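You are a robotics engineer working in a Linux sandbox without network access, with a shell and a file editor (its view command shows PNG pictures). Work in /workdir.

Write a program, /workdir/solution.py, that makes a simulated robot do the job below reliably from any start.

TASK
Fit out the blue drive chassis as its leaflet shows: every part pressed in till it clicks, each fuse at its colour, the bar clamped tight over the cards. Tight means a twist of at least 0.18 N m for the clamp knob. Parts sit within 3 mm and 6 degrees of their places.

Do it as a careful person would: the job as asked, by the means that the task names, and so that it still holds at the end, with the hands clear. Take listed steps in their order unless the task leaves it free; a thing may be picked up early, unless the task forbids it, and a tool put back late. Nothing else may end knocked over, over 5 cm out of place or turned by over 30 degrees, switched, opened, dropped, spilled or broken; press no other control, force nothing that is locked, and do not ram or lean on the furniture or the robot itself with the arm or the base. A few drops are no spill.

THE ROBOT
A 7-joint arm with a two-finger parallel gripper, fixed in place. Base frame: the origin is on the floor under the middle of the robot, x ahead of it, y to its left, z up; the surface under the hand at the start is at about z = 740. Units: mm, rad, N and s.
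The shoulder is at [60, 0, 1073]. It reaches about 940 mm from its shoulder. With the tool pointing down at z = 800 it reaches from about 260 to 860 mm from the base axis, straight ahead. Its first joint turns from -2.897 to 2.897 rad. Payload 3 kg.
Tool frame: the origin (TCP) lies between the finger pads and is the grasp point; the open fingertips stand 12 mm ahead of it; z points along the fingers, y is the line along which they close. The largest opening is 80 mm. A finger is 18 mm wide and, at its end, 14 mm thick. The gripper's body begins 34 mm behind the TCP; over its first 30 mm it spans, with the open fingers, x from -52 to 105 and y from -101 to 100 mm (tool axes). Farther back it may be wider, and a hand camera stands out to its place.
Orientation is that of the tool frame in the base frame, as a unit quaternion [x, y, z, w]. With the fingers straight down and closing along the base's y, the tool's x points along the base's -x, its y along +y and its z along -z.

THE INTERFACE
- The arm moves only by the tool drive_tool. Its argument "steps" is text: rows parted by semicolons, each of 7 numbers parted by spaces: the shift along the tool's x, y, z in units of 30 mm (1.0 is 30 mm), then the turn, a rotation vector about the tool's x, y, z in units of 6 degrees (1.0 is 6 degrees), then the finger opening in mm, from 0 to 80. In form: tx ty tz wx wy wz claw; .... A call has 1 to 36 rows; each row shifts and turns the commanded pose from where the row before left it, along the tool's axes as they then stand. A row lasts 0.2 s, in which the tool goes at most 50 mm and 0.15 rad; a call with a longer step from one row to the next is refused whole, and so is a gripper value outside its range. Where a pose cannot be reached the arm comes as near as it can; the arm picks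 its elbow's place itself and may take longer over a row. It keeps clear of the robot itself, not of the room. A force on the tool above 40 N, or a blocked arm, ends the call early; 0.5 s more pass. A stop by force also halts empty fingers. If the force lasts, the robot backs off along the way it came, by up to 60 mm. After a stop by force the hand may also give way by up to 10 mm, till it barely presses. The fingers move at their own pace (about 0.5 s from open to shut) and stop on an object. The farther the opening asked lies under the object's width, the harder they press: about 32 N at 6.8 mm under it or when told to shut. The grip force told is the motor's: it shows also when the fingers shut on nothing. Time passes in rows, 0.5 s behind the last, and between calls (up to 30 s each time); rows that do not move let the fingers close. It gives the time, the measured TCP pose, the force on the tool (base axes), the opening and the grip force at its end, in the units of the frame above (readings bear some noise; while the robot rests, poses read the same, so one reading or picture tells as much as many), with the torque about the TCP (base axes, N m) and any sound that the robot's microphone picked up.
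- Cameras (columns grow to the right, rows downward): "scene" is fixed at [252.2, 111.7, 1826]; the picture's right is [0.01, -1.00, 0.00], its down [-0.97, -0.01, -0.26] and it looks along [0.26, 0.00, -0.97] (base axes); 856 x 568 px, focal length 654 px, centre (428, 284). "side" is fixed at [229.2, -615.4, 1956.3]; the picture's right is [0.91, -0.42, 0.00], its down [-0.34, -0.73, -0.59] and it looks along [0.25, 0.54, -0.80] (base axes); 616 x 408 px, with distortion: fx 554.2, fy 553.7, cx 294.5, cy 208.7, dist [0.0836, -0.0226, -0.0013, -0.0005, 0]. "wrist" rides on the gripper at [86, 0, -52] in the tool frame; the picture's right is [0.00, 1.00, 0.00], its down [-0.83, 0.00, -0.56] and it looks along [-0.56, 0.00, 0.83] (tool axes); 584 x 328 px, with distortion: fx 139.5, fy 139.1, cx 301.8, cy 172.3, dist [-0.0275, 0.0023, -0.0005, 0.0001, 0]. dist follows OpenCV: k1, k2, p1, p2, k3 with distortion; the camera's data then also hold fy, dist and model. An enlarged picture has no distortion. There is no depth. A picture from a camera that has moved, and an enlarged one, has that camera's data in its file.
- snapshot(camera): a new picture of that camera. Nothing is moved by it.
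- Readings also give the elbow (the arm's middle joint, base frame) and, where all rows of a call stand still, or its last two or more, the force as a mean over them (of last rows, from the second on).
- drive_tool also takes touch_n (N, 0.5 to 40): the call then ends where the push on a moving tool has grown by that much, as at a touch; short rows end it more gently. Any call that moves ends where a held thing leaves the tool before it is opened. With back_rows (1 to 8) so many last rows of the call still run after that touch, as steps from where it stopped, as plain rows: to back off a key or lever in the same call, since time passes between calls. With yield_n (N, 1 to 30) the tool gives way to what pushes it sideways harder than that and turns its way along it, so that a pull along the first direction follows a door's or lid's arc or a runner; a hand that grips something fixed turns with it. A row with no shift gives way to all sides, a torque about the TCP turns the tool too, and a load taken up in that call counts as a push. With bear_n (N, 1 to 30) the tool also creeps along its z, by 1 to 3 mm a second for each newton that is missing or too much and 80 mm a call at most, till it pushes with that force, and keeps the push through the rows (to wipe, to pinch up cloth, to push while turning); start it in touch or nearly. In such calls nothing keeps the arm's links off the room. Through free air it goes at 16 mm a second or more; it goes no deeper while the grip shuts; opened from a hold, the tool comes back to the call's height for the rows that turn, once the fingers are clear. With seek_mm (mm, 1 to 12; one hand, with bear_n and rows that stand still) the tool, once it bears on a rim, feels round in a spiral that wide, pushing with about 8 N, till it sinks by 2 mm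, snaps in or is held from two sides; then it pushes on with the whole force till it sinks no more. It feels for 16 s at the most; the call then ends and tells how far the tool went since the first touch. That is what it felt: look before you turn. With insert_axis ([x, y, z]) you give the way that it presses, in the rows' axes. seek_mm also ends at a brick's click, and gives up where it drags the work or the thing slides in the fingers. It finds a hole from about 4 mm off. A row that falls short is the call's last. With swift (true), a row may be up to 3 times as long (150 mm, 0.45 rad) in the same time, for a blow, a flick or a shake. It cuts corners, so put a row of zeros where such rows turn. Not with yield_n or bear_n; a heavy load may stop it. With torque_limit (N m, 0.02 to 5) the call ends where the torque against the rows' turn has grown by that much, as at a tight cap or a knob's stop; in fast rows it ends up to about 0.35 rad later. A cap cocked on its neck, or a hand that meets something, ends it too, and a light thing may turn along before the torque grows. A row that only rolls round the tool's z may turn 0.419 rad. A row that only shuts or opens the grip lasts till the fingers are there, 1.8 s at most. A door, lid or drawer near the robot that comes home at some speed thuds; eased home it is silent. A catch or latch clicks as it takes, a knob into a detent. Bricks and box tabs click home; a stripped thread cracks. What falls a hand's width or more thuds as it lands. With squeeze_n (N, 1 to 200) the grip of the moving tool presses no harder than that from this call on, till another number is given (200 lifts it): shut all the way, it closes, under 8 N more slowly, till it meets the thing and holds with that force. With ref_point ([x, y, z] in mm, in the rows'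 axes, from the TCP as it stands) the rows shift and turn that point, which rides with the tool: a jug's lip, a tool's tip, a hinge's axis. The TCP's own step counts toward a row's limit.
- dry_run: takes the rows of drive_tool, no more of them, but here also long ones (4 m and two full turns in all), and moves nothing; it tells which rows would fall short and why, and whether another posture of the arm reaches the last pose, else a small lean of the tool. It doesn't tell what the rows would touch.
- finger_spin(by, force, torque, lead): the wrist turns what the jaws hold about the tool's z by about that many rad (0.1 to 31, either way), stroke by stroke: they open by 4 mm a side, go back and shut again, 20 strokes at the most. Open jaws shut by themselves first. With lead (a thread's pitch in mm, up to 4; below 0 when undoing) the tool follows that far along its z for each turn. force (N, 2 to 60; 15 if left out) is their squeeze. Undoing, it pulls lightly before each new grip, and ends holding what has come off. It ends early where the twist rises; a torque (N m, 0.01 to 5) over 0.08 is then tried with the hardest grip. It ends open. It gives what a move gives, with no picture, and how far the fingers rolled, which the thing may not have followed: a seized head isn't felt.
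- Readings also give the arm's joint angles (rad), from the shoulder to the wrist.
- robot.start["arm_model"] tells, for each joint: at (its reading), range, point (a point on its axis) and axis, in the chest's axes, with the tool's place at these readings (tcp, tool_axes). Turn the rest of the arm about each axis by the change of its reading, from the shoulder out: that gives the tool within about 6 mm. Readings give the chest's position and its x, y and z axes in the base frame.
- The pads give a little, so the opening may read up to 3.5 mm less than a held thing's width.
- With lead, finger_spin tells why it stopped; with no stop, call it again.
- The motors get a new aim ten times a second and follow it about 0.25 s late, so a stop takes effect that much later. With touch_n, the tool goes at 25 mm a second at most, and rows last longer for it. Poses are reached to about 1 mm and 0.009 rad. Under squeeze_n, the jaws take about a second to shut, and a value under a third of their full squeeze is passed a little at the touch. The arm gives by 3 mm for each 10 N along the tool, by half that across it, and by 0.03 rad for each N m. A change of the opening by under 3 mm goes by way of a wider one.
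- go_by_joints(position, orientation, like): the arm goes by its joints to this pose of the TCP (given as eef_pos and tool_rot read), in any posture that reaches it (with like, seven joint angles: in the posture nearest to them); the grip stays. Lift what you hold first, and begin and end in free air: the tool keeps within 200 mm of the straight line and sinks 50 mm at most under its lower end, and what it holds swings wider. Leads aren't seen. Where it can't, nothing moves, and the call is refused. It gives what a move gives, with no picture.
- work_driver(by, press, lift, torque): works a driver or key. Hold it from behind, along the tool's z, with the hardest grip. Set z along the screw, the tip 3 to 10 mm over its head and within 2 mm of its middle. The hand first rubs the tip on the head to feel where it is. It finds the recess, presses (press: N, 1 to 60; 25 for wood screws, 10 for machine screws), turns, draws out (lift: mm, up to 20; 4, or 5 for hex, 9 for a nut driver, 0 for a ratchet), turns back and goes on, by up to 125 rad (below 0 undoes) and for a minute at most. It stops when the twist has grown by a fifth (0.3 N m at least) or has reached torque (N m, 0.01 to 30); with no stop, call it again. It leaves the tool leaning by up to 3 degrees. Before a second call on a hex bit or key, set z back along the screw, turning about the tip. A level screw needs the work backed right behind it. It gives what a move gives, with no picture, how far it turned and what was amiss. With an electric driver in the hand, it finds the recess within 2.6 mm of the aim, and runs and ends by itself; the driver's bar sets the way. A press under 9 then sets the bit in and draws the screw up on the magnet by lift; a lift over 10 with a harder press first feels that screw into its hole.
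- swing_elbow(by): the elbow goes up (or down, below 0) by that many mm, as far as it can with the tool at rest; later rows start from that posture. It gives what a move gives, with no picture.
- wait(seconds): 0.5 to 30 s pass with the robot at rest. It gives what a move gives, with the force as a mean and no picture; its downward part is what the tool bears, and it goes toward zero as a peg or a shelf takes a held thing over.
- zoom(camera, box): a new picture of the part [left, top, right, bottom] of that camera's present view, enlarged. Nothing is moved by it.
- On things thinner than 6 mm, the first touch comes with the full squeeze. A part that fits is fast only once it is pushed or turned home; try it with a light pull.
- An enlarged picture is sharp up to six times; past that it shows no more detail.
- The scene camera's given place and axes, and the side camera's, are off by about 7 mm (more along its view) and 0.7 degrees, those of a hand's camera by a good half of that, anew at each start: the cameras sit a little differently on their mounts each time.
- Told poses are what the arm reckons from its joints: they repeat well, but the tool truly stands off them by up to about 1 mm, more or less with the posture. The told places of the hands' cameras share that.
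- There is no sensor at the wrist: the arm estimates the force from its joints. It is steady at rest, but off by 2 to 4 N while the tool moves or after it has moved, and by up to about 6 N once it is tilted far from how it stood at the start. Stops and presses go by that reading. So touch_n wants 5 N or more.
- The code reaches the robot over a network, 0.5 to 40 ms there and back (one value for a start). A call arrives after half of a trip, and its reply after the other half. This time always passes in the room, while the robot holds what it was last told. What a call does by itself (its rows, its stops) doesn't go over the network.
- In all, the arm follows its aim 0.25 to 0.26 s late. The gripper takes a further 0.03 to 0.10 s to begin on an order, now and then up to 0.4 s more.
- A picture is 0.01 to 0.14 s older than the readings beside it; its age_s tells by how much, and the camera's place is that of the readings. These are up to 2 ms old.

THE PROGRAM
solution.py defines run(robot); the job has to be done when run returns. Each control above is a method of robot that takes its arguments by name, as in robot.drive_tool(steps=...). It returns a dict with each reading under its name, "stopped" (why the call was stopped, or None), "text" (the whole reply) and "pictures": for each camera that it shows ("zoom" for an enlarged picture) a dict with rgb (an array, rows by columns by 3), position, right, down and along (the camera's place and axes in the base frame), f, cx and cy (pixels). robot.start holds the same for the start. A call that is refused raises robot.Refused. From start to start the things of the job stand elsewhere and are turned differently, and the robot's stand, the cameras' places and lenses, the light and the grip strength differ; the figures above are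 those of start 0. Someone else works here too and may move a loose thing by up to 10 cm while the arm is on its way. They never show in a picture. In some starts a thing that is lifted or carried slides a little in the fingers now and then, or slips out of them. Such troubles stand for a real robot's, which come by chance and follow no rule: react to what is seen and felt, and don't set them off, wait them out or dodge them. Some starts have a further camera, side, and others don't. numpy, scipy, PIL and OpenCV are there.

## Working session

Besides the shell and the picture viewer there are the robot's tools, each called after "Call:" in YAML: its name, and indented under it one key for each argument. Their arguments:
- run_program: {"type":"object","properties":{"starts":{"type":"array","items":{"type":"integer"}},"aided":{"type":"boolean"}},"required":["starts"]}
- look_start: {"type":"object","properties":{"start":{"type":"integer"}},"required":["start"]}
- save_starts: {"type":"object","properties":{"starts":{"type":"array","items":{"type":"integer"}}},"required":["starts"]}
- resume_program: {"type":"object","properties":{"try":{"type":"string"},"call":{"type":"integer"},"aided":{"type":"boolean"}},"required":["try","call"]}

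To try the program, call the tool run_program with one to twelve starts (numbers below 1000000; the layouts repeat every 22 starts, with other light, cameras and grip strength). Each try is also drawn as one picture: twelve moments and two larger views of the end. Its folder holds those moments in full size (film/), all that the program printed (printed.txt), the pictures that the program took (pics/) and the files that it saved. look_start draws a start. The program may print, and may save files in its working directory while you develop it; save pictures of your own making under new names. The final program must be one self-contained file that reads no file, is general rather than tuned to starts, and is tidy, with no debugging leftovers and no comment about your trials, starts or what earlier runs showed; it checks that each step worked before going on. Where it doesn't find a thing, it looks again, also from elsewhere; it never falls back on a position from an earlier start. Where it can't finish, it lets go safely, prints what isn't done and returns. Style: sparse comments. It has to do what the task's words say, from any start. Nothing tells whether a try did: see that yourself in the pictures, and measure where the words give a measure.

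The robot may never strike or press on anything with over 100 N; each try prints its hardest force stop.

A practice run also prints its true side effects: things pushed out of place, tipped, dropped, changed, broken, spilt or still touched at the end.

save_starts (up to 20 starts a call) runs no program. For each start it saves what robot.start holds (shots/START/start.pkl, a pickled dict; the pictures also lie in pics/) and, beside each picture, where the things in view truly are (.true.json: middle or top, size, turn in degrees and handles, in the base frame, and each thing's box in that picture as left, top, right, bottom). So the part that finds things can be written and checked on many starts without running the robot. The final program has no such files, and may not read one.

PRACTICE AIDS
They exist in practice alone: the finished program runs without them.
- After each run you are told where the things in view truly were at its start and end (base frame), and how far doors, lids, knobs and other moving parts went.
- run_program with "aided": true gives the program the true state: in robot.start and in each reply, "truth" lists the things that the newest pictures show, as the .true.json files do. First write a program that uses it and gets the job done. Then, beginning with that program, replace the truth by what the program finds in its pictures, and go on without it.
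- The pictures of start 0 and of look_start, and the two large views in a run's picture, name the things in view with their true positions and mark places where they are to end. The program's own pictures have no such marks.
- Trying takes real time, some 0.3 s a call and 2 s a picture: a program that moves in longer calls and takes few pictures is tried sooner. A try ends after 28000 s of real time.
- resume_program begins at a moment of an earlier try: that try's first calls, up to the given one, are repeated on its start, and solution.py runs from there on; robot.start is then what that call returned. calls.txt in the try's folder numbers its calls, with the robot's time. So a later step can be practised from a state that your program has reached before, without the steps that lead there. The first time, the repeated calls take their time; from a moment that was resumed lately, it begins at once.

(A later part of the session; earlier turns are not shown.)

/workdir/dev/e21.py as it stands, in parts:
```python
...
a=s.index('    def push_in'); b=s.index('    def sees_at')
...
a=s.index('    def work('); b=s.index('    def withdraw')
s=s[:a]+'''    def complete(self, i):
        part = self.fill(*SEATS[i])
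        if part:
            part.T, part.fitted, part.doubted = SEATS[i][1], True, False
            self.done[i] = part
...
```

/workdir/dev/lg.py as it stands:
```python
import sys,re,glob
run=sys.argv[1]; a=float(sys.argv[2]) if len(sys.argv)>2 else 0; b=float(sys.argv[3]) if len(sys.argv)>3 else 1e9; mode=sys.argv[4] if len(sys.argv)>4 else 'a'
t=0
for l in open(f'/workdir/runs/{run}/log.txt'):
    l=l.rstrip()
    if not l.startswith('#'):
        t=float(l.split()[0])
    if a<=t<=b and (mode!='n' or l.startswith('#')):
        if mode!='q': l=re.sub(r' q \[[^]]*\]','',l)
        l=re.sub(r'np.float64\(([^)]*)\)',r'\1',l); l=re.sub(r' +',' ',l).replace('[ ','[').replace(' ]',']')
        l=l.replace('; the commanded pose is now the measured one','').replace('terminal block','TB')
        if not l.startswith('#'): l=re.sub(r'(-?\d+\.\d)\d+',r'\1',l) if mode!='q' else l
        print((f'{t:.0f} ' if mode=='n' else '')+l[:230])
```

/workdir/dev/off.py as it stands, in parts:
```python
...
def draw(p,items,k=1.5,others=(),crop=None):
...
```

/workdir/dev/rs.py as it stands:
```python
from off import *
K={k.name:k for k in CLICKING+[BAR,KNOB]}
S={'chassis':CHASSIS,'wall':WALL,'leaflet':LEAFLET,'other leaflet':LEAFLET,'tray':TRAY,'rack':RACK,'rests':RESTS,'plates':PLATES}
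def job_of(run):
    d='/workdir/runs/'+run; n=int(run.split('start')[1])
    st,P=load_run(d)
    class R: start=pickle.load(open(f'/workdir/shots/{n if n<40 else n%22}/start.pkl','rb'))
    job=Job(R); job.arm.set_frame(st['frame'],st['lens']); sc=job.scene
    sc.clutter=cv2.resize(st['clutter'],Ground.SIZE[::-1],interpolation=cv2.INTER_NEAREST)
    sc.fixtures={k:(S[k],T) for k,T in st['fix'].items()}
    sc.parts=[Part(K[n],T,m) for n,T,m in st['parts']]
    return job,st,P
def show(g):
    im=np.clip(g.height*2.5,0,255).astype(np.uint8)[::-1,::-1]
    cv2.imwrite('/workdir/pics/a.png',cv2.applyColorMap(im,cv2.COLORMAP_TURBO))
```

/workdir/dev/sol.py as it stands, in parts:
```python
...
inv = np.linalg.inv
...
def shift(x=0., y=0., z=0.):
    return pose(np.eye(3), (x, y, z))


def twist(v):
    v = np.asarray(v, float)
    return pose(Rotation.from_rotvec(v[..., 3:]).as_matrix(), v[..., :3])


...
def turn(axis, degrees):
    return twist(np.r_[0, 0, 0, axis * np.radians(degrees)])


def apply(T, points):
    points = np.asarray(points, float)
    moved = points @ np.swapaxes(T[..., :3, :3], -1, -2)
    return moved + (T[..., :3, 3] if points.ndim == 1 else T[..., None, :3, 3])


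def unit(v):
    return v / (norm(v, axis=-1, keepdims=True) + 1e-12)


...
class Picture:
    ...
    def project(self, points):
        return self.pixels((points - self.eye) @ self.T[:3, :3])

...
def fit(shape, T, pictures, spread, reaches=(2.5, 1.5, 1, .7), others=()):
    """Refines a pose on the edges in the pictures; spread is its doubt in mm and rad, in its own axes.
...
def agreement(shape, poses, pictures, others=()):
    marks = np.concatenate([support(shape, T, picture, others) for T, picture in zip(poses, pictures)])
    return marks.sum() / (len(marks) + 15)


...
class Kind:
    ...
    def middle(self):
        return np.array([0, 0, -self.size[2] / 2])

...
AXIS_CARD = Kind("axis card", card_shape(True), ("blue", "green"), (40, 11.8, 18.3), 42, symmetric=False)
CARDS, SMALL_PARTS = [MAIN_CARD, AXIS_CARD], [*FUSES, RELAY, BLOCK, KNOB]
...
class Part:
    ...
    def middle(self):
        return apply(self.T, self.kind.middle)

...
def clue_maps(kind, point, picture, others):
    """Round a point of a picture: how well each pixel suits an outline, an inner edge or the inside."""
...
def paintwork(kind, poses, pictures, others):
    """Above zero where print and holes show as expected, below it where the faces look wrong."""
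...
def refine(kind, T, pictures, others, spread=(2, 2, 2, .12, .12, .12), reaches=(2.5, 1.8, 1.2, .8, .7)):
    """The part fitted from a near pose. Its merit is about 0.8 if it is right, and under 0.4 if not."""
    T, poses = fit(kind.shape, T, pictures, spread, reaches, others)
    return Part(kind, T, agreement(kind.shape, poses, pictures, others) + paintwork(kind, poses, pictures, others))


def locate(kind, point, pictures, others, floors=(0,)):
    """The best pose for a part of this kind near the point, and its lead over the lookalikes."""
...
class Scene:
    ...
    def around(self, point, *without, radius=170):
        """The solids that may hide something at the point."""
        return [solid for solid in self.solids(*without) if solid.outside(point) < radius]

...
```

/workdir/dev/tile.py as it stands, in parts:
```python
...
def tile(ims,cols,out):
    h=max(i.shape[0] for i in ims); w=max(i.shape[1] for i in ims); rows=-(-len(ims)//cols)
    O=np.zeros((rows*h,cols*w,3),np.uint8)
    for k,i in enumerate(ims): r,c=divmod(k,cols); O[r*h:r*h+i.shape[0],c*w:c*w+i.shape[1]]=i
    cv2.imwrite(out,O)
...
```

```bash
cd /workdir; python3 dev/lg.py 019_start27 340 470 n | cut -c1-220; cat src/10_geometry.py | sed -n 1,215p
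```

```text
343 # sight 65 axis card [2.59 -0.53 -0.11 0.69 0.03 0.1] 272 0.84
349 # in hand 66 axis card [0.21 -0.02 0.94 0.03 0.23 0.08] merit 0.79 moved 1.07
349 # deliver 1.65 True [41.5 -32. 99.] 0.0 5.24
354 # in hand 67 axis card [0.88 0.1 8.04 0.12 -0.52 -0.06] merit 0.69 moved 8.21
354 # deliver 1.59 True [41.5 -32. 99.] 0.0 4.72
357 # in hand 68 axis card [0.09 -0.03 0.03 -0.05 -0.12 0.08] merit 0.78 moved 0.15
357 # chassis [0.56 -0.65 0.09 0.02 0.04 0.02] 0.69
361 # TROUBLE the axis card slipped out of the fingers
368 # confirm axis card [42.42 -31.69 97.91] 0.57
368 # found axis card [43.31 -33.08 96.37] up [-0.04 0.01 1.] yaw 0.39 merit 0.57
372 # pressed 2.53 False
376 # pressed 2.12 False
381 # pressed 2.19 False
382 # seen 72 axis card [0.07 -0.49 6.78 -0.18 0.03 0.] 0.72
390 # confirm axis card [43.31 -33.08 96.37] 0.5
390 # found axis card [42.86 -31.46 95.92] up [-0.04 -0.02 1.] yaw -0.46 merit 0.5
390 # plan axis card [42.86 -31.46 95.92] cost 1.51 home True tilt 2.53 opening 17.8 [-0. 0. -2.15]
395 # sight 76 axis card [-0.53 -0.6 -0.02 0.42 -0.09 0.23] 157 0.82
400 # in hand 77 axis card [-0.13 -0.37 -0.84 0.06 -0.27 -0.04] merit 0.68 moved 1.2
400 # deliver 0.0 True [41.5 -32. 99.] 0.0 0.32
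402 # in hand 78 axis card [-0.15 0.07 -0.28 0.03 -1.32 0.] merit 0.7 moved 2.19
402 # chassis [-0.45 -0.66 0.29 0.04 -0.03 -0.07] 0.7
408 # pushed to 4.42 False
414 # sought to 3.07 True
416 # DONE axis card 90.77
416 # plan axis card [-46.77 326.24 80.84] cost 7.77 home True tilt 17.75 opening 52.0 [-0. -1.81 -2.39]
421 # sight 79 axis card [2.07 -1. -0.3 0.4 -0.05 -0.49] 270 0.88
427 # in hand 80 axis card [0.28 -0.07 0.45 0.31 0.36 -0.31] merit 0.81 moved 1.22
427 # deliver 3.77 True [41.5 -64. 99.] 0.0 15.52
431 # in hand 81 axis card [0.19 0.16 -0.16 0.17 0.54 -0.05] merit 0.73 moved 1.01
431 # chassis [0.13 -1.11 -0.19 0.05 0.03 0.03] 0.65
438 # pushed to 1.77 False
440 # sought to -0.67 True
442 # DONE axis card 91.97
442 # plan yellow fuse [-99.72 -264.9 27.93] cost 0.37 home True tilt 1.51 opening 20.9 [-0. 0. -5.75]
452 # sight 82 yellow fuse [-0.35 0.93 0.04 -0.06 0.18 -0.76] 72 0.86
457 # in hand 83 yellow fuse [-0.05 -0.22 -0.38 0.08 -0.47 -0.04] merit 0.79 moved 0.6
457 # deliver 0.09 True [-56.5 125. 45.4] 0.0 0.78
460 # in hand 84 yellow fuse [-0.01 0.21 -0.16 -0.02 -0.72 0.05] merit 0.79 moved 0.5
460 # chassis [0.43 -0.72 0.3 0.02 -0.02 -0.04] 0.77
468 # pushed to 1.11 True
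"""Fits out the drive chassis: cards, fuses, relays, terminal blocks, bar and knobs.

Lengths are in mm. Poses are 4x4 matrices in the chassis frame (origin on the table under
its middle, x to its back, y to its left). A part's origin is the middle of its top face.
"""
from contextlib import suppress
from dataclasses import dataclass
from functools import cached_property, lru_cache, partial
from itertools import islice, product, takewhile

import cv2
import numpy as np
from scipy import ndimage
from scipy.spatial.transform import Rotation
import pickle, time, traceback, resource  #dbg

X, Y, Z = np.eye(3)
inv = np.linalg.inv
norm = np.linalg.norm
np.set_printoptions(precision=2, suppress=True, linewidth=170)  #dbg
LOG, SHOTS, INHAND = [], [], []  #dbg
def note(*a): LOG.append('# ' + ' '.join(str(round(x, 2) if isinstance(x, (float, np.floating)) else x) for x in a))  #dbg


class Trouble(Exception):
    """A step did not work out."""


# ---------------------------------------------------------------- geometry

def pose(R, p):
    R = np.asarray(R, float)
    T = np.zeros(R.shape[:-2] + (4, 4))
    T[..., :3, :3], T[..., :3, 3], T[..., 3, 3] = R, p, 1
    return T


def shift(x=0., y=0., z=0.):
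    return pose(np.eye(3), (x, y, z))


def twist(v):
    v = np.asarray(v, float)
    return pose(Rotation.from_rotvec(v[..., 3:]).as_matrix(), v[..., :3])


def untwist(T):
    return np.r_[T[:3, 3], Rotation.from_matrix(T[:3, :3]).as_rotvec()]


def turn(axis, degrees):
    return twist(np.r_[0, 0, 0, axis * np.radians(degrees)])


def apply(T, points):
    points = np.asarray(points, float)
    moved = points @ np.swapaxes(T[..., :3, :3], -1, -2)
    return moved + (T[..., :3, 3] if points.ndim == 1 else T[..., None, :3, 3])


def unit(v):
    return v / (norm(v, axis=-1, keepdims=True) + 1e-12)


def swing(a, b):
    """The shortest rotation vector from direction a to direction b."""
    axis = np.cross(a, b)
    return unit(axis) * np.arctan2(norm(axis), a @ b)


def spin(rotvec):
    return twist(np.r_[0, 0, 0, rotvec])


def wrap(angle):
    return (angle + np.pi) % (2 * np.pi) - np.pi


def heading(v):
    return np.degrees(np.arctan2(v[1], v[0]))


def lean(T):
    return np.degrees(np.arccos(np.clip(T[..., 2, 2], -1, 1)))


def ring(x, y, radius, count, phase=0.):
    angles = phase + np.arange(count) * 2 * np.pi / count
    return np.column_stack([x + radius * np.cos(angles), y + radius * np.sin(angles)])


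def oblong(x, y, dx, dy):
    return np.array([(-1, -1), (1, -1), (1, 1), (-1, 1)]) * (dx / 2, dy / 2) + (x, y)


DOWN = turn(Y, 180)


@dataclass
class Solid:
    """A convex prism: normals @ p <= offsets. The corners are two rings, low then high."""
    normals: np.ndarray
    offsets: np.ndarray
    corners: np.ndarray

    def placed(self, T):
        normals = self.normals @ T[:3, :3].T
        return Solid(normals, self.offsets + normals @ T[:3, 3], apply(T, self.corners))

    def outside(self, points):
        return (points @ self.normals.T - self.offsets).max(-1)

    def skin(self, step):
        """Points all over the surface, edges included."""
        low, high = np.split(self.corners, 2)
        n = len(low)
        quads = [(low[i], low[i - 1], high[i], high[i - 1]) for i in range(n)]
        quads += [(r[i], r[i + 1], r[-i - 1], r[-i - 2]) for r in (low, high) for i in range((n - 1) // 2)]
        points = []
        for a, b, c, d in quads:
            s = np.linspace(0, 1, int(max(norm(b - a), norm(d - c)) / step) + 2)[:, None, None]
            t = np.linspace(0, 1, int(max(norm(c - a), norm(d - b)) / step) + 2)[None, :, None]
            points.append(((a + s * (b - a)) * (1 - t) + (c + s * (d - c)) * t).reshape(-1, 3))
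        return np.unique(np.concatenate(points).round(1), axis=0)


def first_hit(solids, eye, rays, shrink=0.):
    """For each ray, the multiple of its length at which it first enters a solid."""
    reach = np.full(len(rays), np.inf)
    directions = unit(rays)
    for solid in solids:
        middle = solid.corners.mean(0)
        radius, distance = norm(solid.corners - middle, axis=1).max(), norm(middle - eye)
        bound = np.sqrt(distance ** 2 - radius ** 2) if distance > radius else -np.inf
        near = np.flatnonzero(directions @ (middle - eye) >= bound)
        if len(near):
            rate = solid.normals @ rays[near].T + 1e-12
            t = (solid.offsets - shrink - solid.normals @ eye)[:, None] / rate
            enter, leave = np.where(rate < 0, t, 0).max(0), np.where(rate > 0, t, np.inf).min(0)
            reach[near] = np.minimum(reach[near], np.where(enter < leave, enter, np.inf))
    return reach


class Shape:
    """Convex solids together with the edges and marks that a camera sees of them."""

    def __init__(self, step=1.5):
        self.solids, self.lines, self.step = [], [], step

    def prism(self, outline, low, high, axis=2, edges="top side bottom", bevel=0., solid=True):
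        outline = np.array(outline, float)
        order = np.argsort([(axis + 1) % 3, (axis + 2) % 3, axis])

        def lift(flat, level):
            return np.column_stack([flat, np.full(len(flat), level)])[:, order]

        out = unit((np.roll(outline, -1, 0) - outline)[:, ::-1] * (1, -1))
        out *= np.sign(((outline - outline.mean(0)) * out).sum(1))[:, None]
        sides, up = lift(out, 0), np.eye(3)[axis]
        lower, upper = lift(outline, low), lift(outline, high)
        if solid:
            offsets = np.r_[(sides * lower).sum(1), high, -low]
            self.solids.append(Solid(np.vstack([sides, up, -up]), offsets, np.vstack([lower, upper])))
        for i, side in enumerate(sides):
            j = (i + 1) % len(sides)
            choice = {"top": (upper[i], upper[j], side, up, bevel),
                      "bottom": (lower[i], lower[j], side, -up, bevel),
                      "side": (lower[i], upper[i], sides[i - 1], side, bevel),
                      "foot": (lower[i], lower[j], side, side, 0)}
            self.lines += [choice[name] for name in edges.split()]

    def box(self, x, y, dx, dy, low, high, **options):
        self.prism(oblong(x, y, dx, dy), low, high, **options)

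    def mark(self, points, normal, closed=True):
        points = np.array(points, float)
        for i in range(0 if closed else 1, len(points)):
            self.lines.append((points[i - 1], points[i], normal, normal, 0))

    def print_on_top(self, outline, level):
        self.mark([(x, y, level) for x, y in outline], Z)

    def placed(self, T):
        return [solid.placed(T) for solid in self.solids]

    @cached_property
    def corners(self):
        return np.concatenate([solid.corners for solid in self.solids])

    @cached_property
    def samples(self):
        rows = []
        for a, b, first, second, bevel in self.lines:
            length = norm(b - a)
            count, spare = max(1, round((length - 1.5) / self.step)), min(.75 / length, .3)
            for t in spare + (1 - 2 * spare) * (np.arange(count) + .5) / count:
                rows.append((a + t * (b - a), (b - a) / length, first, second, [bevel]))
        return [np.array(column, float) for column in zip(*rows)]

    def edges_from(self, eye):
        """Points on the edges that face the eye, and their directions."""
        points, along, first, second, bevel = self.samples
        sight = unit(eye - points)
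        a, b = (first * sight).sum(1), (second * sight).sum(1)
        ridge = first + second
        rim = unit(np.cross(along, sight))
        rim *= np.sign((rim * ridge).sum(1))[:, None]
        bulge = np.where((a * b < 0)[:, None], rim, unit(ridge))
        points = points + bevel * (bulge - 2 * ridge / (ridge ** 2).sum(1)[:, None])
        facing = np.maximum(a, b) > .08
        return points[facing], along[facing]
```

```bash
cd /workdir/dev; cat > c1.py <<'E'
from rs import *
job,st,P=job_of('051_start114'); sc=job.scene
print([(p.kind.name,p.middle.round()) for p in sc.parts if p.kind in CARDS])
kind=AXIS_CARD
def exact(kind,poses,views):
    spots,along,first,second=kind.outline
    R=poses[:,:3,:3]; pts=apply(poses,spots+kind.middle); al,fi,se=(np.einsum('nij,pj->npi',R,v) for v in (along,first,second))
    total=0
    for picture,(maps,centre,scale) in views:
        sight=unit(picture.eye-pts); a,b=(fi*sight).sum(-1),(se*sight).sum(-1)
        u=picture.project(pts); t=picture.project(pts+al)-u; o=picture.project(pts+fi+se)-u
        n=t[...,::-1]*(1,-1); n*=np.sign((n*o).sum(-1,keepdims=True))
        layer=(np.arctan2(n[...,1],n[...,0])*8/np.pi).round().astype(int)%16
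        layer=np.where(a*b<0,layer,np.where(a>0,layer+16,32)); w=np.where(a*b<0,1,.35)
        size=maps.shape[1]; c=np.clip(((u-centre)/scale).round().astype(int)+size//2,0,size-1)
        total=total+(maps[layer,c[...,0],c[...,1]]*w).sum(1)/w.sum(1)
    return total/len(views)
point=np.array([60.37,199.01,11.65]); pics=[P[i] for i in (79,78,81)]; others=sc.around(point)
t=time.time(); print([(p.T[2,:3],p.middle,p.merit) for p in [locate(kind,point,pics,others,[0])[0]]],time.time()-t)
clues=[clue_maps(kind,point,p,others) for p in pics]
rng=np.random.default_rng(0)
A=kind.attitudes; poses=np.concatenate([shift(*point*(1,1,0))@A])
hub=shift(z=-45)
for blur,deg,mm,kept,kids in ((4,0,8,600,12),(4,6,5,300,30),(3,5,4,150,30),(2,3,3,100,30),(1.5,2,2,60,30),(1,1.5,1.5,40,30),(0,1,1,30,30)):
    views=[(p,(ndimage.gaussian_filter(m,(0,blur,blur)),c,s)) for p,(m,c,s) in zip(pics,clues)]
    d=rng.normal(size=(len(poses),kids,6))*np.r_[mm,mm,mm,np.radians([deg]*3)]; d[:,0]=0
    cand=poses[:,None]@hub@twist(d.reshape(-1,6)).reshape(len(poses),kids,4,4)@inv(hub)
    sco=np.concatenate([exact(kind,c,views) for c in np.array_split(cand.reshape(-1,4,4),20)]).reshape(len(poses),kids)
    best=np.argsort(-sco.max(1))[:kept]; poses=cand[best,sco[best].argmax(1)]
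    print(blur,sco.max(),poses[0][2,:3],apply(poses[0],kind.middle),time.time()-t)
res=[refine(kind,T,pics,others) for T in poses[:10]]
for r in res: print(r.T[2,:3],r.middle,r.merit)
r=max(res,key=lambda r:r.merit); np.save('c1.npy',r.T)
cv2.imwrite('../pics/a.png',tile([draw(P[i],[(kind.shape,r.T)],1.2,others) for i in (77,78,79,80,81,82)],3))
E
python3 c1.py
```

```text
[('axis card', array([42., 32., 90.])), ('main card', array([42., 64., 90.])), ('axis card', array([ 42., -32.,  90.])), ('axis card', array([42.,  0., 90.]))]
[(array([-0., -0., -1.]), array([ 60.53, 190.83,  10.66]), np.float64(-0.049216940705155476))] 1.3504383563995361
4 0.49884571261598576 [0.97 0.26 0.  ] [ 62.31 200.77  16.65] 4.1145031452178955
4 0.5028812684852099 [0.99 0.13 0.08] [ 56.48 199.59  20.27] 5.5509138107299805
3 0.5188110723920997 [ 0.98  0.17 -0.1 ] [ 62.2  200.06  11.81] 6.272263526916504
2 0.5422429373786638 [0.92 0.14 0.38] [ 64.72 191.72  35.1 ] 6.671286106109619
1.5 0.5660884151656493 [-0.46 -0.46  0.76] [ 68.17 164.66  61.49] 6.945539712905884
1 0.5771482334571052 [-0.45 -0.48  0.75] [ 65.9  184.85  61.8 ] 7.12110710144043
0 0.593241752890643 [-0.43 -0.48  0.76] [ 65.88 183.69  61.19] 7.208962917327881
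[-0.42 -0.48  0.77] [ 65.54 183.37  61.16] -0.3441691125574362
[0.46 0.49 0.74] [ 66.1  185.19  59.16] -0.3911517242051413
[0.93 0.14 0.33] [ 64.22 193.53  35.16] -0.39692208864377315
[-0.5  -0.41  0.77] [ 70.3  162.53  61.86] -0.2068715595492974
[0.97 0.16 0.18] [ 59.04 193.33  23.72] -0.40879455683587546
[0.51 0.42 0.75] [ 68.92 195.25  51.32] 0.036028483517136556
[ 1.   -0.05 -0.02] [ 60.55 217.39  35.25] -0.09736788089694359
[0.97 0.14 0.2 ] [ 59.01 193.66  23.15] -0.39058933037860155
[-1.    0.06  0.  ] [ 59.97 217.15  36.58] -0.05549449030774478
[0.99 0.09 0.11] [ 60.95 195.8   20.6 ] -0.3429573673662665Traceback (most recent call last):
  File "/workdir/dev/c1.py", line 34, in <module>
    cv2.imwrite('../pics/a.png',tile([draw(P[i],[(kind.shape,r.T)],1.2,others) for i in (77,78,79,80,81,82)],3))
                                ~~~~^^^^^^^^^^^^^^^^^^^^^^^^^^^^^^^^^^^^^^^^^^^^^^^^^^^^^^^^^^^^^^^^^^^^^^^^^^^
TypeError: tile() missing 1 required positional argument: 'out'
```

```bash
cd /workdir/dev; cat tile.py; cat > c2.py <<'E'
from rs import *
job,st,P=job_of('051_start114'); sc=job.scene; kind=AXIS_CARD
point=np.array([60.37,199.01,11.65]); pics=[P[i] for i in (77,78,79,80,81,82)]; others=sc.around(point)
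out=[]
for yaw,tilt,roll in product(range(60,130,10),(-20,-10,0,10,20),(0,)):
  for flip in (0,180):
    T=shift(60.5,190.8,9)@turn(Z,yaw)@turn(X,tilt)@turn(Z,flip)@turn(X,180)@shift(z=9)
    T,poses=fit(kind.shape,T,pics[:3],(6,6,6,.2,.2,.2),(8,6,4,3,2,1.2,.8),others)
    out.append((agreement(kind.shape,poses,pics[:3],others),paintwork(kind,poses,pics[:3],others),yaw,tilt,flip,T))
out.sort(key=lambda r:-r[0])
for r in out[:6]: print(r[:5],r[5][2,:3],apply(r[5],kind.middle))
T=out[0][5]; np.save('c1.npy',T)
tile([draw(p,[(kind.shape,T)],1.2,others) for p in pics],3,'../pics/a.png')
E
python3 c2.py
```

```text
import cv2,glob,sys,numpy as np
def tile(ims,cols,out):
    h=max(i.shape[0] for i in ims); w=max(i.shape[1] for i in ims); rows=-(-len(ims)//cols)
    O=np.zeros((rows*h,cols*w,3),np.uint8)
    for k,i in enumerate(ims): r,c=divmod(k,cols); O[r*h:r*h+i.shape[0],c*w:c*w+i.shape[1]]=i
    cv2.imwrite(out,O)
if __name__=='__main__':
    run,cols,scale=sys.argv[1],int(sys.argv[2]),float(sys.argv[3])
    f=sorted(glob.glob(f'/workdir/runs/{run}/pics/*zoom.png'),key=lambda s:int(s.split('/')[-1].split('_')[0])); ims=[]
    for i in eval('list(['+','.join(sys.argv[4:])+'])'):
        im=cv2.resize(cv2.imread(f[i]),None,fx=scale,fy=scale,interpolation=cv2.INTER_AREA); cv2.putText(im,str(i),(3,14),0,.5,(255,0,255),1); ims.append(im)
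    tile(ims,cols,'/workdir/pics/a.png')
(np.float64(0.7493431702480755), np.float64(-0.28493075495972553), 100, 0, 0) [ 0.  0. -1.] [ 64.04 190.65   8.96]
(np.float64(0.7485904053476967), np.float64(-0.28509277489418633), 90, 0, 0) [ 0.  0. -1.] [ 64.05 190.64   8.95]
(np.float64(0.746148828428683), np.float64(-0.2848976881805638), 80, 10, 0) [ 0.  0. -1.] [ 64.03 190.64   8.94]
(np.float64(0.7117665202268445), np.float64(-0.2970807822585406), 90, 10, 0) [-0.  0. -1.] [ 64.79 190.69   8.66]
(np.float64(0.7111646321233446), np.float64(-0.2962527335140507), 100, 10, 0) [ 0.  0. -1.] [ 64.78 190.7    8.68]
(np.float64(0.6617838626242811), np.float64(-0.46405899135714074), 100, 0, 180) [-0. -0. -1.] [ 64.   190.67   9.15]
```

View /workdir/pics/a.png

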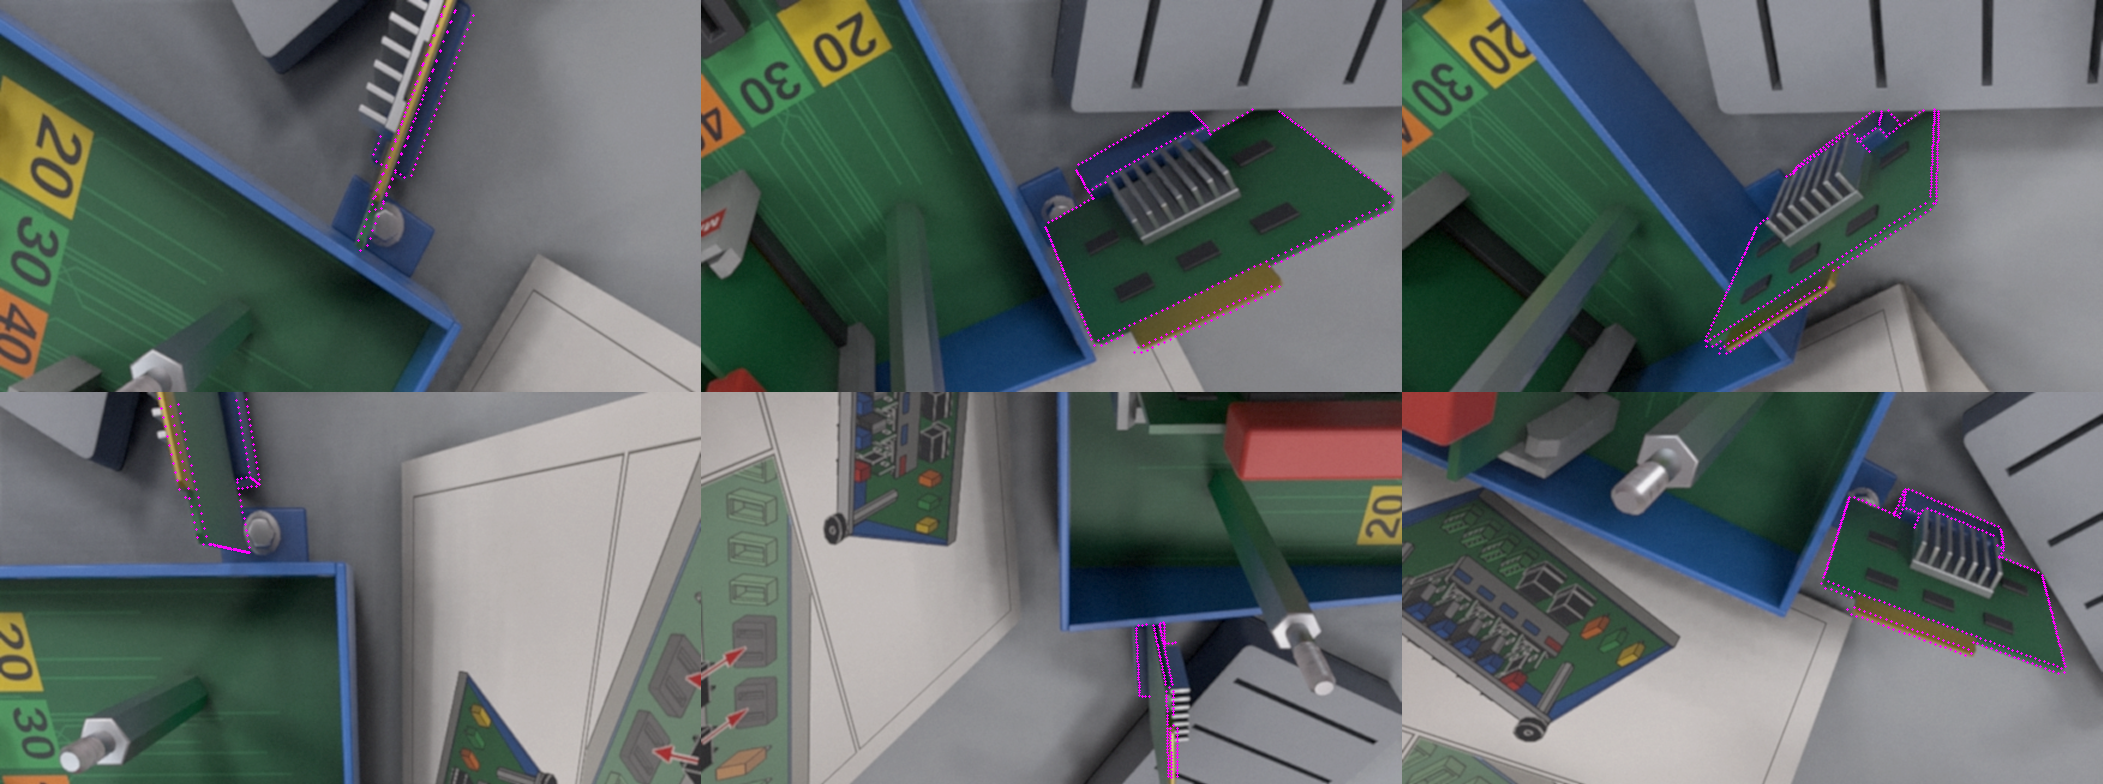

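```bash
cd /workdir; cat src/60_cell.py; cat src/45_ground.py; cat dev/x_end.py dev/x1.py
```

```text
# ---------------------------------------------------------------- getting about and looking

class Cell:
    """The arm in its surroundings: safe ways and good views."""

    def __init__(self, robot):
        self.arm = Arm(robot)
        self.scene = Scene()
        self.load = None

    def can_hold(self, tool, ground, joints=None):
        """Joint angles at which the arm reaches the pose with its palm and links clear, or None."""
        joints = self.arm.linkage.solve(self.arm.frame @ tool, joints) if ground.clears_palm(tool) else None
        if joints is not None:
            back = inv(self.arm.frame)
            if all(ground.misses_ball(apply(back, centre), radius) for centre, radius in self.arm.linkage.balls(joints)):
                return joints
        return None

    def can_follow(self, path, ground):
        joints = self.arm.joints
        for tool in path:
            solved = self.can_hold(tool, ground, joints)
            if solved is None and norm((tool - self.arm.aim)[:3, 3]) > 60:
                return False
            joints = joints if solved is None else solved
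        return True

    def routes(self, target, ground, width):
        """Clear ways to the target, the lowest and straightest first: the rows up, and the rest."""
        arm, start = self.arm, self.arm.aim
        load = None if self.load is None else apply(inv(self.load.grasp), self.load.kind.skin)
        lowest, yaw = min(start[2, 3], target[2, 3]), arm.linkage.yaw_between(arm.joints, arm.frame @ start, arm.frame @ target)
        for detour, level in product((None, -40, -160), np.arange(lowest, max(lowest + 1, 360), 20)):
            first, last = (shift(z=max(0, level - T[2, 3])) @ T for T in (start, target))
            corners = [first, *(shift(min(0, detour - T[0, 3])) @ T for T in (first, last) if detour), last]
            legs = list(zip(corners, corners[1:], (0, yaw, 0) if detour else (yaw,)))
            swept = [T for a, b, about in legs for T in between(a, b, 20, 8, about)]
            if ground.hand_room(np.array([first] + swept), width, load).min() >= 12:
                cross = [T for a, b, about in legs for T in between(a, b, about=about)]
                sink = [last] + between(last, target, 30) if level > target[2, 3] + 1 else []
                yield between(start, first) if level > start[2, 3] + 1 else [], cross + sink

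    def travel(self, target, opening=None):
        """Goes to the target, by way of free air if the shoulder has to be turned back."""
        self.cross(target, opening)
        if abs(self.arm.joints[2]) > 1.3:
            note("mirrored")  #dbg
            self.cross(shift(-140, 0, 290) @ turn(Z, bearing(target)[1]) @ DOWN)
            self.arm.turn_shoulder()
            self.cross(target)

    def cross(self, target, opening=None):
        """Rises, crosses clear of everything and comes down to the target."""
        arm, ground = self.arm, self.scene.ground()
        opening = arm.opening if opening is None else opening
        fallback = None
        for rise, rest in islice(self.routes(target, ground, opening if self.load is None else arm.width), 0, None, 4):
            if self.can_follow((rise + rest)[::-2][::-1], ground):
                break
            fallback = fallback or (rise, rest)
        else:
            if fallback is None or self.can_hold(target, ground) is None:
                raise Trouble("there was no free way to a place")
            rise, rest = fallback
            note("fallback route")  #dbg
        if opening != arm.opening:
            self.follow(rise)
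            rise, arm.opening = [], opening
        self.follow(rise + rise[-1:] + rest + [target] * 2)
        if 4 < arm.miss(target) < 20:
            arm.aim = arm.tool
            self.follow(between(arm.aim, target) + [target] * 2)
        if arm.miss(target) > 8:
            arm.aim = arm.tool
            raise Trouble("the arm fell short of a place")
        arm.raise_elbow()

    def follow(self, path):
        stopped = self.arm.drive(path)
        self.check_load()
        if stopped:
            raise Trouble(f"the arm was {stopped}")
        self.arm.resync()

    def holds(self):
        return self.load is not None and self.arm.width > min(self.load.kind.size) - 4

    def check_load(self):
        if self.load is not None and not self.holds():
            raise Trouble(f"the {self.load.kind.name} slipped out of the fingers")

    def camera_pose(self, eye, rotation):
        tool = rotation.copy()
        tool[:3, 3] = eye - tool[:3, :3] @ self.arm.mount[:3, 3]
        return tool

    def viewpoints(self, point, distance, earlier, yaws):
        """Tool poses from which the hand camera sees the point, the best first."""
        ground, options = self.scene.ground(), []
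        here, (_, yaw_now) = self.arm.aim[:3, 3], bearing(self.arm.aim)
        backs = np.array([(x, y, np.sin(elevation)) for elevation, count in ((1.54, 1), (1.26, 8), (1, 12), (.77, 12))
                          for x, y in ring(0, 0, np.cos(elevation), count)])
        for back, share in zip(backs, self.scene.in_sight(point + distance * backs, point)):
            novelty = min([.6] + [norm(swing(back, unit(eye - point))) for eye in earlier])
            cost = -150 * share - 230 * novelty - 29 * np.arcsin(back[2])
            for yaw in yaws:
                upright = turn(Z, yaw) @ DOWN
                tilt = swing(upright[:3, :3] @ (-.31, 0, .95), -back)
                tilt *= max(0, 1 - .36 / norm(tilt))
                tool = self.camera_pose(point + distance * back, spin(tilt) @ upright)
                options.append((cost + 60 * norm(tilt) + .1 * abs(yaw - yaw_now) + .03 * norm(tool[:3, 3] - here), tool))
        for _, tool in sorted(options, key=lambda option: option[0]):
            if ground.hand_room(tool[None], 80)[0] >= 12 and self.can_hold(tool, ground) is not None:
                yield tool

    def look(self, point, distance=230, zoom=4, earlier=(), yaws=range(-90, 151, 30)):
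        """A picture of the point, from another side than the earlier eyes."""
        for _, tool in zip(range(4), self.viewpoints(point, distance, earlier, yaws)):
            with suppress(Trouble):
                self.travel(tool, 80)
                self.scene.pictures.append(self.arm.photograph(point, zoom))
                return self.scene.pictures[-1]
        return None

    def views(self, point, count=3, distance=230, zoom=4):
        """Close pictures of a point from several sides; takes those that are missing."""
        tried = []
        while len(tried) <= count:
            found = self.scene.views(point, count, 95 * zoom / distance)
            picture = len(found) < count and self.look(point, distance, zoom, tried + [p.eye for p in found])
            if not picture:
                break
            tried.append(picture.eye)
        return self.scene.views(point, count)

    def find_chassis(self):
        """Finds the chassis and calibrates the hand camera on it."""
        arm = self.arm
        level = grid(-200, 1100, -1100, 1100, 6, 755)
        pictures = [Picture(data) for data in arm.robot.start["pictures"].values()]
        _, rough = max((spot_chassis(p, level, range(-90, 91, 5)) for p in pictures), key=lambda match: match[0])
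        arm.set_frame(rough @ shift(z=-15), arm.lens)
        views = [((-190, 0, 330), 0, 0 * X, 2.5), ((-70, -200, 250), 90, 0 * X, 4), ((-140, -80, 230), 0, 25 * X, 4),
                 ((-210, 0, 210), 0, -25 * Y, 4), ((-140, 80, 230), 0, -25 * X, 4), ((-100, 160, 250), -70, 0 * X, 4)]
        pictures, pads = [], apply(inv(arm.mount), 9 * X)
        for eye, yaw, tilt, zoom in views:
            try:
                self.travel(self.camera_pose(eye, spin(np.radians(tilt)) @ turn(Z, yaw) @ DOWN), 80)
            except Trouble:
                continue
            picture = arm.photograph((-20, eye[1] / 6, 20), zoom)
            found = np.eye(4)
            if not pictures:
                found = spot_chassis(picture, grid(-250, 250, -300, 300, 2.5, 15), range(-12, 13))[1] @ shift(z=-15)
            found = slide_onto(CHASSIS, found, picture, 12)
            found, _ = fit(CHASSIS, found, [picture], (5, 5, 5, .01, .01, .03), (4, 3, 2, 1.5))
            note("view", untwist(found) * (1, 1, 1, 57, 57, 57), support(CHASSIS, found, picture).mean())  #dbg
            picture.T = inv(found) @ picture.T
            pictures.append(picture)
            arm.set_frame(*calibrate(pictures, arm.frame, arm.lens, pads))
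        if len(pictures) < 4 or agreement(CHASSIS, [np.eye(4)] * len(pictures), pictures) < .3:
            raise Trouble("the chassis was not found")
        arm.grip(20)
        aside = finger_offset(arm.photograph(arm.tool[:3, 3], 2.6), arm.width)
        arm.set_frame(*calibrate(pictures, arm.frame, arm.lens @ shift(-aside), pads, pinned=True))
        note("frame", untwist(arm.frame) * (1, 1, 1, 57.3, 57.3, 57.3), "lens", untwist(arm.lens) * (1, 1, 1, 57, 57, 57), "aside", aside)  #dbg
        self.scene.pictures = pictures


# ---------------------------------------------------------------- free room

BATCH = 1000


def in_batches(function, poses):
    """The function's results for many poses, a few at a time to spare memory."""
    return np.concatenate([function(poses[first:first + BATCH]) for first in range(0, max(len(poses), 1), BATCH)])


class Ground:
    """A height map of what stands on the table, one cell to the mm, with widened copies."""
    CORNER, SIZE = np.array([-520, -720]), (960, 1360)
    MARGINS = (0, 1, 2, 3, 5, 8, 12)

    def __init__(self, solids, clutter=None):
        self.height = np.zeros(self.SIZE, np.float32) if clutter is None else clutter.copy()
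        for solid in solids:
            self.raise_to(solid)

    def raise_to(self, solid):
        low = np.maximum(np.floor(solid.corners.min(0)[:2] - self.CORNER), 0).astype(int)
        high = np.minimum(np.ceil(solid.corners.max(0)[:2] - self.CORNER) + 1, self.SIZE).astype(int)
        if (high <= low).any():
            return
        x, y = np.ogrid[low[0]:high[0], low[1]:high[1]]
        top, bottom = np.inf, -np.inf
        for (nx, ny, nz), offset in zip(solid.normals, solid.offsets):
            level = (offset + .01 - nx * (x + self.CORNER[0]) - ny * (y + self.CORNER[1])) / (nz or 1e-9)
            top, bottom = (np.minimum(top, level), bottom) if nz >= 0 else (top, np.maximum(bottom, level))
        window = self.height[low[0]:high[0], low[1]:high[1]]
        np.maximum(window, np.where(top >= bottom, top, 0), out=window, casting="unsafe")

    @cached_property
    def widened(self):
        maps, current = {0: self.height}, self.height
        for radius in range(1, self.MARGINS[-1] + 1):
            form = cv2.MORPH_RECT if radius % 5 in (2, 4) else cv2.MORPH_CROSS
            current = cv2.dilate(current, cv2.getStructuringElement(form, (3, 3)))
            if radius in self.MARGINS:
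                maps[radius] = current
        return maps

    def cells(self, points):
        index = np.clip((points[..., :2] - self.CORNER + .5).astype(int), 0, np.subtract(self.SIZE, 1))
        return index[..., 0] * self.SIZE[1] + index[..., 1]

    def under(self, points, margin=0):
        return (self.widened[margin] if margin else self.height).take(self.cells(points))

    def room(self, tools, skin, headroom):
        """For each pose, the widest margin that the skin's points keep; -1 where they touch."""
        if len(tools) > BATCH:
            return in_batches(lambda some: self.room(some, skin, headroom), tools)
        points = apply(tools, skin)
        cells, levels = self.cells(points), points[..., 2]
        room, clear = np.full(len(points), -1), np.arange(len(points))
        for margin in self.MARGINS:
            gaps = levels[clear] - self.widened[margin].take(cells[clear])
            clear = clear[gaps.min(-1) >= headroom(margin)]
            room[clear] = margin
        return room

    def finger_room(self, tools, opening):
        return self.room(tools, finger_skin(round(opening)), lambda margin: .6)

    def palm_room(self, tools):
        return self.room(tools, palm_skin(16), lambda margin: margin)

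    def clears_palm(self, tool):
        """A finer check of one pose, which does not miss thin things such as the studs."""
        points = apply(tool, palm_skin(3))
        return (points[:, 2] - self.under(points, 1)).min() > 1

    def hand_room(self, tools, opening, load=None):
        points = np.vstack([palm_skin(16), finger_skin(round(opening))] + ([] if load is None else [load]))
        return self.room(tools, points, lambda margin: margin)

    def misses_ball(self, centre, radius):
        points = grid(-radius, radius, -radius, radius, 8).reshape(-1, 3) + centre
        spare = radius ** 2 - ((points - centre) ** 2).sum(1)
        return (self.under(points, 5) < centre[2] - np.sqrt(np.maximum(spare, 0)))[spare > 0].all()


@lru_cache(None)
def finger_skin(opening):
    solids = finger_shape(opening).solids
    return np.concatenate([solid.skin(step) for solid, step in zip(solids, (4.5, 9) * 2)])


@lru_cache(None)
def palm_skin(step):
    points = np.concatenate([solid.skin(step) for solid in PALM.solids[:-1]] + [PALM.solids[-1].skin(16)])
    return points[(np.array([solid.outside(points) for solid in PALM.solids]) > -1).all(0)]




def setup(robot, run, shot):
    st = pickle.load(open(f'/workdir/runs/{run}/state.pkl', 'rb'))
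    now = robot.start
    robot.start = pickle.load(open(f'/workdir/shots/{shot}/start.pkl', 'rb'))
    job = Job(robot); arm, sc = job.arm, job.scene
    arm.reading = now; arm.aim = arm.tool; arm.opening = arm.width
    arm.mount = st['mount']
    arm.set_frame(st['frame'], st['lens'])
    S = {'chassis':CHASSIS,'wall':WALL,'leaflet':LEAFLET,'other leaflet':LEAFLET,'tray':TRAY,'rack':RACK,'rests':RESTS,'plates':PLATES}
    K = {k.name: k for k in CLICKING + [BAR, KNOB]}
    sc.clutter = cv2.resize(st['clutter'], Ground.SIZE[::-1], interpolation=cv2.INTER_NEAREST)
    sc.fixtures = {k: (S[k], T) for k, T in st['fix'].items()}
    sc.parts = [Part(K[n], T, m) for n, T, m in st['parts']]
    for i, (k, T) in enumerate(SEATS):
        for p in sc.parts:
            if p.kind is k and norm((p.T - T)[:3, 3]) < 2: p.fitted = True; job.done[i] = p
    return job, arm, sc


def finish():
    open("log.txt", "w").write("\n".join(LOG))
    print("\n".join(l[:150] for l in LOG if l.startswith(("# REL", "# TROUBLE", "# DONE", "# found", "# plan", "# drag", "# tray [")) and not l.startswith("# drag option")))


def run(robot):
    job, arm, sc = setup(robot, '037_start73', 73)
    sc.fixtures['tray'] = (TRAY, shift(-25.7, -264.4, .3) @ turn(Z, -.24))
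    job.tray_home = sc.place_of('tray')
    sc.parts = [p for i, p in job.done.items() if i < 6]
    job.done = {i: p for i, p in job.done.items() if i < 6}
    part = Part(FUSES[1], shift(-67.9, -310.4, 29.6 + 10.75) @ turn(Z, 172.6), .9)
    sc.parts.append(part)
    sc.parts.append(Part(FUSES[2], shift(-68.19, -169.65, 6.25) @ turn(Z, 121) @ turn(X, 90) @ shift(z=10.75), .9))
    sc.parts.append(Part(RELAY, shift(-129, -381, 22.5 + 13) @ turn(Z, 31), .9))
    sc.clutter[:] = np.where(sc.clutter > 50, sc.clutter, 0)
    try:
        job.loosen(part)
        job.complete(6)
    except Exception: traceback.print_exc()
    finish()
```

```bash
cd /workdir; sed -n 60,215p src/50_arm.py; grep -n "" runs/051_start114/calls.txt | sed -n '278,294p' | cut -c1-200
```

```text
        return None

    def balls(self, joints):
        """Centres and radii of spheres round the wrist and the forearm."""
        _, points, axes = self.forward(joints)
        places = [(0, 0, 62), (90, 0, 60), (85, 90, 52), (70, 170, 55), (0, 260, 68)]
        return [(points[5] + side * axes[5] - back * axes[4], radius) for side, back, radius in places]


def bearing(T):
    """A tool pose as its swing away from straight down and its yaw in degrees."""
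    tilt = swing(-Z, T[:3, 2])
    return tilt, heading(-(spin(-tilt) @ T)[:3, 0])


def between(A, B, mm=42., degrees=7.5, about=0.):
    """Poses from A (left out) to B, a row apart at the most, turning the way round that is nearest to about."""
    (tilt_a, yaw_a), (tilt_b, yaw_b) = bearing(A), bearing(B)
    yaw = about + (yaw_b - yaw_a - about + 180) % 360 - 180
    way = (B - A)[:3, 3]
    count = int(max(norm(way) / mm, (abs(yaw) + np.degrees(norm(tilt_b - tilt_a))) / degrees)) + 1
    return [shift(*(A[:3, 3] + t * way)) @ spin(tilt_a + t * (tilt_b - tilt_a)) @ turn(Z, yaw_a + t * yaw) @ DOWN
            for t in np.arange(1, count + 1) / count]


class Arm:
    """Drives the robot in the chassis frame and keeps track of the commanded pose."""

    def __init__(self, robot):
        self.robot, self.reading = robot, robot.start
        self.linkage = Linkage(robot.start)
        self.camera = Picture(robot.start["pictures"]["wrist"])
        self.frame, self.lens = np.eye(4), np.eye(4)
        self.aim = self.tool
        self.mount = inv(self.tool) @ self.camera.told
        self.opening = self.width
        self.snapped, self.popped, self.bumps = False, False, 0

    @property
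    def tool(self):
        rotation = Rotation.from_quat(self.reading["tool_rot"]).as_matrix()
        return inv(self.frame) @ pose(rotation, self.reading["eef_pos"])

    @property
    def width(self):
        return self.reading["gripper_width"]

    @property
    def force(self):
        return np.array(self.reading["ft_force"])

    @property
    def joints(self):
        return np.array(self.reading["joint angles"])

    def set_frame(self, frame, lens):
        self.aim = inv(frame) @ self.frame @ self.aim
        self.frame, self.lens = frame, lens

    def take(self, reply):
        self.reading = reply
        self.snapped |= any(sound in reply["text"] for sound in ("snap", "click"))
        self.popped |= "pop" in reply["text"]
        self.bumps += "passed its limit" in (reply["stopped"] or "")
        extra = [l for l in reply["text"].split("\n") if not l.startswith(("time_s", "eef_pos", "tool_rot", "ft_", "mean force", "gripper_", "joint", "elbow", "chest"))]  #dbg
        LOG.append(f"{reply['time_s']} {self.tool[:3, 3]} tilt {np.degrees(bearing(self.tool)[0][:2])} yaw {bearing(self.tool)[1]:.1f} err {(self.tool - self.aim)[:3, 3]} F {reply['ft_force']} Tz {reply['ft_torque'][2]} w {self.width} {reply['gripper_force']} q {reply['joint angles']} {' '.join(extra)}")  #dbg
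        return reply["stopped"]

    def drive(self, path, **options):
        """Goes through the poses, one row each, and tells why it stopped early, if it did."""
        for first in range(0, len(path), 36):
            start, rows = self.aim, []
            for target in path[first:first + 36]:
                step = untwist(inv(self.aim) @ target)
                rows.append([*step[:3] / 30, *np.degrees(step[3:]) / 6, self.opening])
                self.aim = target
            steps = ";".join(" ".join(f"{value:.5f}" for value in row) for row in rows)
            try:
                stopped = self.take(self.robot.drive_tool(steps=steps, **options))
            except self.robot.Refused as refusal:
                self.aim = start
                raise Trouble(f"a move was refused ({refusal})")
            if not stopped and "out of reach" in self.reading["text"] and self.miss(self.aim) > 3:
                stopped = "stopped at the end of its reach"
            if stopped:
                way = unit((self.aim - start)[:3, 3])
                on_line = shift(*way * (way @ (self.tool - self.aim)[:3, 3])) @ self.aim
                self.aim = on_line if "row's line" in stopped and np.allclose(start[:3, :3], self.aim[:3, :3]) else self.tool
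                return stopped
        return None

    def miss(self, target):
        """How far the tool is from a pose; a degree counts as a mm."""
        way = untwist(inv(target) @ self.tool)
        return norm(np.r_[way[:3], np.degrees(way[3:])])

    def resync(self):
        """In free air, draws the reckoned command towards the measured pose, allowing for friction."""
        way = untwist(inv(self.aim) @ self.tool)
        self.aim = self.aim @ twist(np.r_[.35 * way[:3], unit(way[3:]) * max(0, norm(way[3:]) - .009)])

    def raise_elbow(self):
        if abs(self.joints[2]) > .3:
            with suppress(self.robot.Refused):
                self.take(self.robot.swing_elbow(by=150))

    def turn_shoulder(self):
        """Takes up the usual posture for the present pose; the arm is less exact in its mirror image."""
        goal = self.frame @ self.aim
        like = self.linkage.solve(goal)
        if like is not None:
            with suppress(self.robot.Refused):
                orientation = Rotation.from_matrix(goal[:3, :3]).as_quat().tolist()
                if self.take(self.robot.go_by_joints(position=goal[:3, 3].tolist(), orientation=orientation, like=like.tolist())):
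                    self.aim = self.tool

    def move(self, target, mm=42., **options):
        return self.drive(between(self.aim, target, mm), **options)

    def nudge(self, way, mm=42., **options):
        return self.move(shift(*way) @ self.aim, mm, **options)

    def grip(self, opening, **options):
        self.opening = float(np.clip(opening, 0, 80))
        return self.drive([self.aim] * 2, **options)

    def settle(self, target, tip=(0, 0, 0), within=.3, degrees=.5):
        """Brings a point of the tool exactly to its place, against the joints' friction."""
        for _ in range(7):
            miss = apply(target, tip) - apply(self.tool, tip)
            twisted = untwist(inv(self.tool) @ target)[3:]
            straight = np.degrees(norm(twisted)) < degrees
            if norm(miss * (1, 1, .5)) < within and straight or norm((self.tool - self.aim)[:3, 3]) > 3:
                return
            turned = self.aim if straight else self.aim @ shift(*tip) @ spin(.6 * twisted) @ inv(shift(*tip))
            if self.move(shift(*.6 * miss * min(1, 5 / norm(miss))) @ turned):
                return

    def photograph(self, point, zoom):
        """An enlarged picture of the hand camera, round a point."""
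        self.camera.T = self.tool @ self.mount @ self.lens
        half = self.camera.size / 2 / zoom
        middle = np.clip(self.camera.project(np.asarray(point, float)), half, self.camera.size - half)
        box = [round(float(value), 1) for value in (*middle - half, *middle + half)]
        picture = Picture(self.robot.zoom(camera="wrist", box=box)["pictures"]["zoom"])
        picture.T = inv(self.frame) @ picture.told @ self.lens
        picture.tool = picture.T @ inv(self.mount @ self.lens)
        picture.hand = finger_shape(round(self.width)).placed(picture.tool) + PALM.placed(picture.tool)[:1]
        picture.number = len(SHOTS); SHOTS.append((picture.told, picture.T, picture.tool, self.width))  #dbg
        return picture


278:278 398.5 s drive_tool
279:279 398.5 s zoom
280:280 401.8 s drive_tool
281:281 401.8 s zoom
282:282 403.6 s drive_tool
283:283 403.6 s zoom
284:284 405.6 s drive_tool
285:285 405.6 s zoom
286:286 411.9 s drive_tool
287:287 411.9 s zoom
288:288 412.8 s drive_tool
289:289 413.5 s drive_tool
290:290 414.8 s drive_tool
291:291 415.9 s drive_tool
292:292 418.6 s drive_tool
293:293 419.5 s drive_tool
294:294 419.5 s zoom
```

```bash
cd /workdir; python3 dev/lg.py 051_start114 344 358 a | cut -c1-250; grep -n "35[0-9]\.[0-9] s\|36[0-9]\.[0-9] s" runs/051_start114/calls.txt; grep -h "plan .* card" runs/0[345]*/log.txt | awk '{for(i=1;i<=NF;i++) if($i=="opening") print ($(i+1)>42?"ends":"faces")}' | sort | uniq -c
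```

```text
345.8 [41.3 -1.6 159.2] tilt [0.6 12.5] yaw 0.3 err [-0.1 0.2 -0.8] F [-0.1, -1.1, 0.6] Tz 0.0 w 14.4 0.1
349.5 [36.8 286.4 119.4] tilt [6.4 -3.7] yaw 61.0 err [0.2 0.2 -0.6] F [0.1, -1.7, 1.1] Tz 0.1 w 52.4 0.0
# sight 69 axis card [0.62 0.69 0.12 0.1 0.03 -0.22] 270 0.81
350.2 [38.0 286.4 107.3] tilt [6.4 -3.7] yaw 61.0 err [0.5 -0.0 1.1] F [0.1, -1.6, 1.4] Tz 0.0 w 52.4 0.1
351.6 [38.0 286.4 88.0] tilt [6.4 -3.7] yaw 61.0 err [0.5 -0.0 0.6] F [1.0, -1.0, 0.3] Tz 0.1 w 52.4 0.1
352.7 [38.0 286.1 87.3] tilt [6.4 -3.8] yaw 60.7 err [0.5 -0.3 -0.0] F [0.0, -0.9, 0.9] Tz 0.0 w 39.5 24.5
355.4 [37.9 286.4 141.4] tilt [6.4 -3.8] yaw 60.7 err [0.4 -0.0 0.0] F [0.6, -1.5, 0.6] Tz -0.0 w 0.0 0.0
# TROUBLE the axis card slipped out of the fingers
249:249 350.2 s drive_tool
250:250 351.6 s drive_tool
251:251 352.7 s drive_tool
252:252 355.4 s drive_tool
253:253 358.9 s drive_tool
254:254 360.0 s swing_elbow
255:255 360.0 s zoom
256:256 362.7 s drive_tool
257:257 362.8 s zoom
258:258 366.9 s drive_tool
259:259 366.9 s zoom
260:260 369.5 s drive_tool
261:261 369.5 s zoom
      8 ends
     54 faces
```

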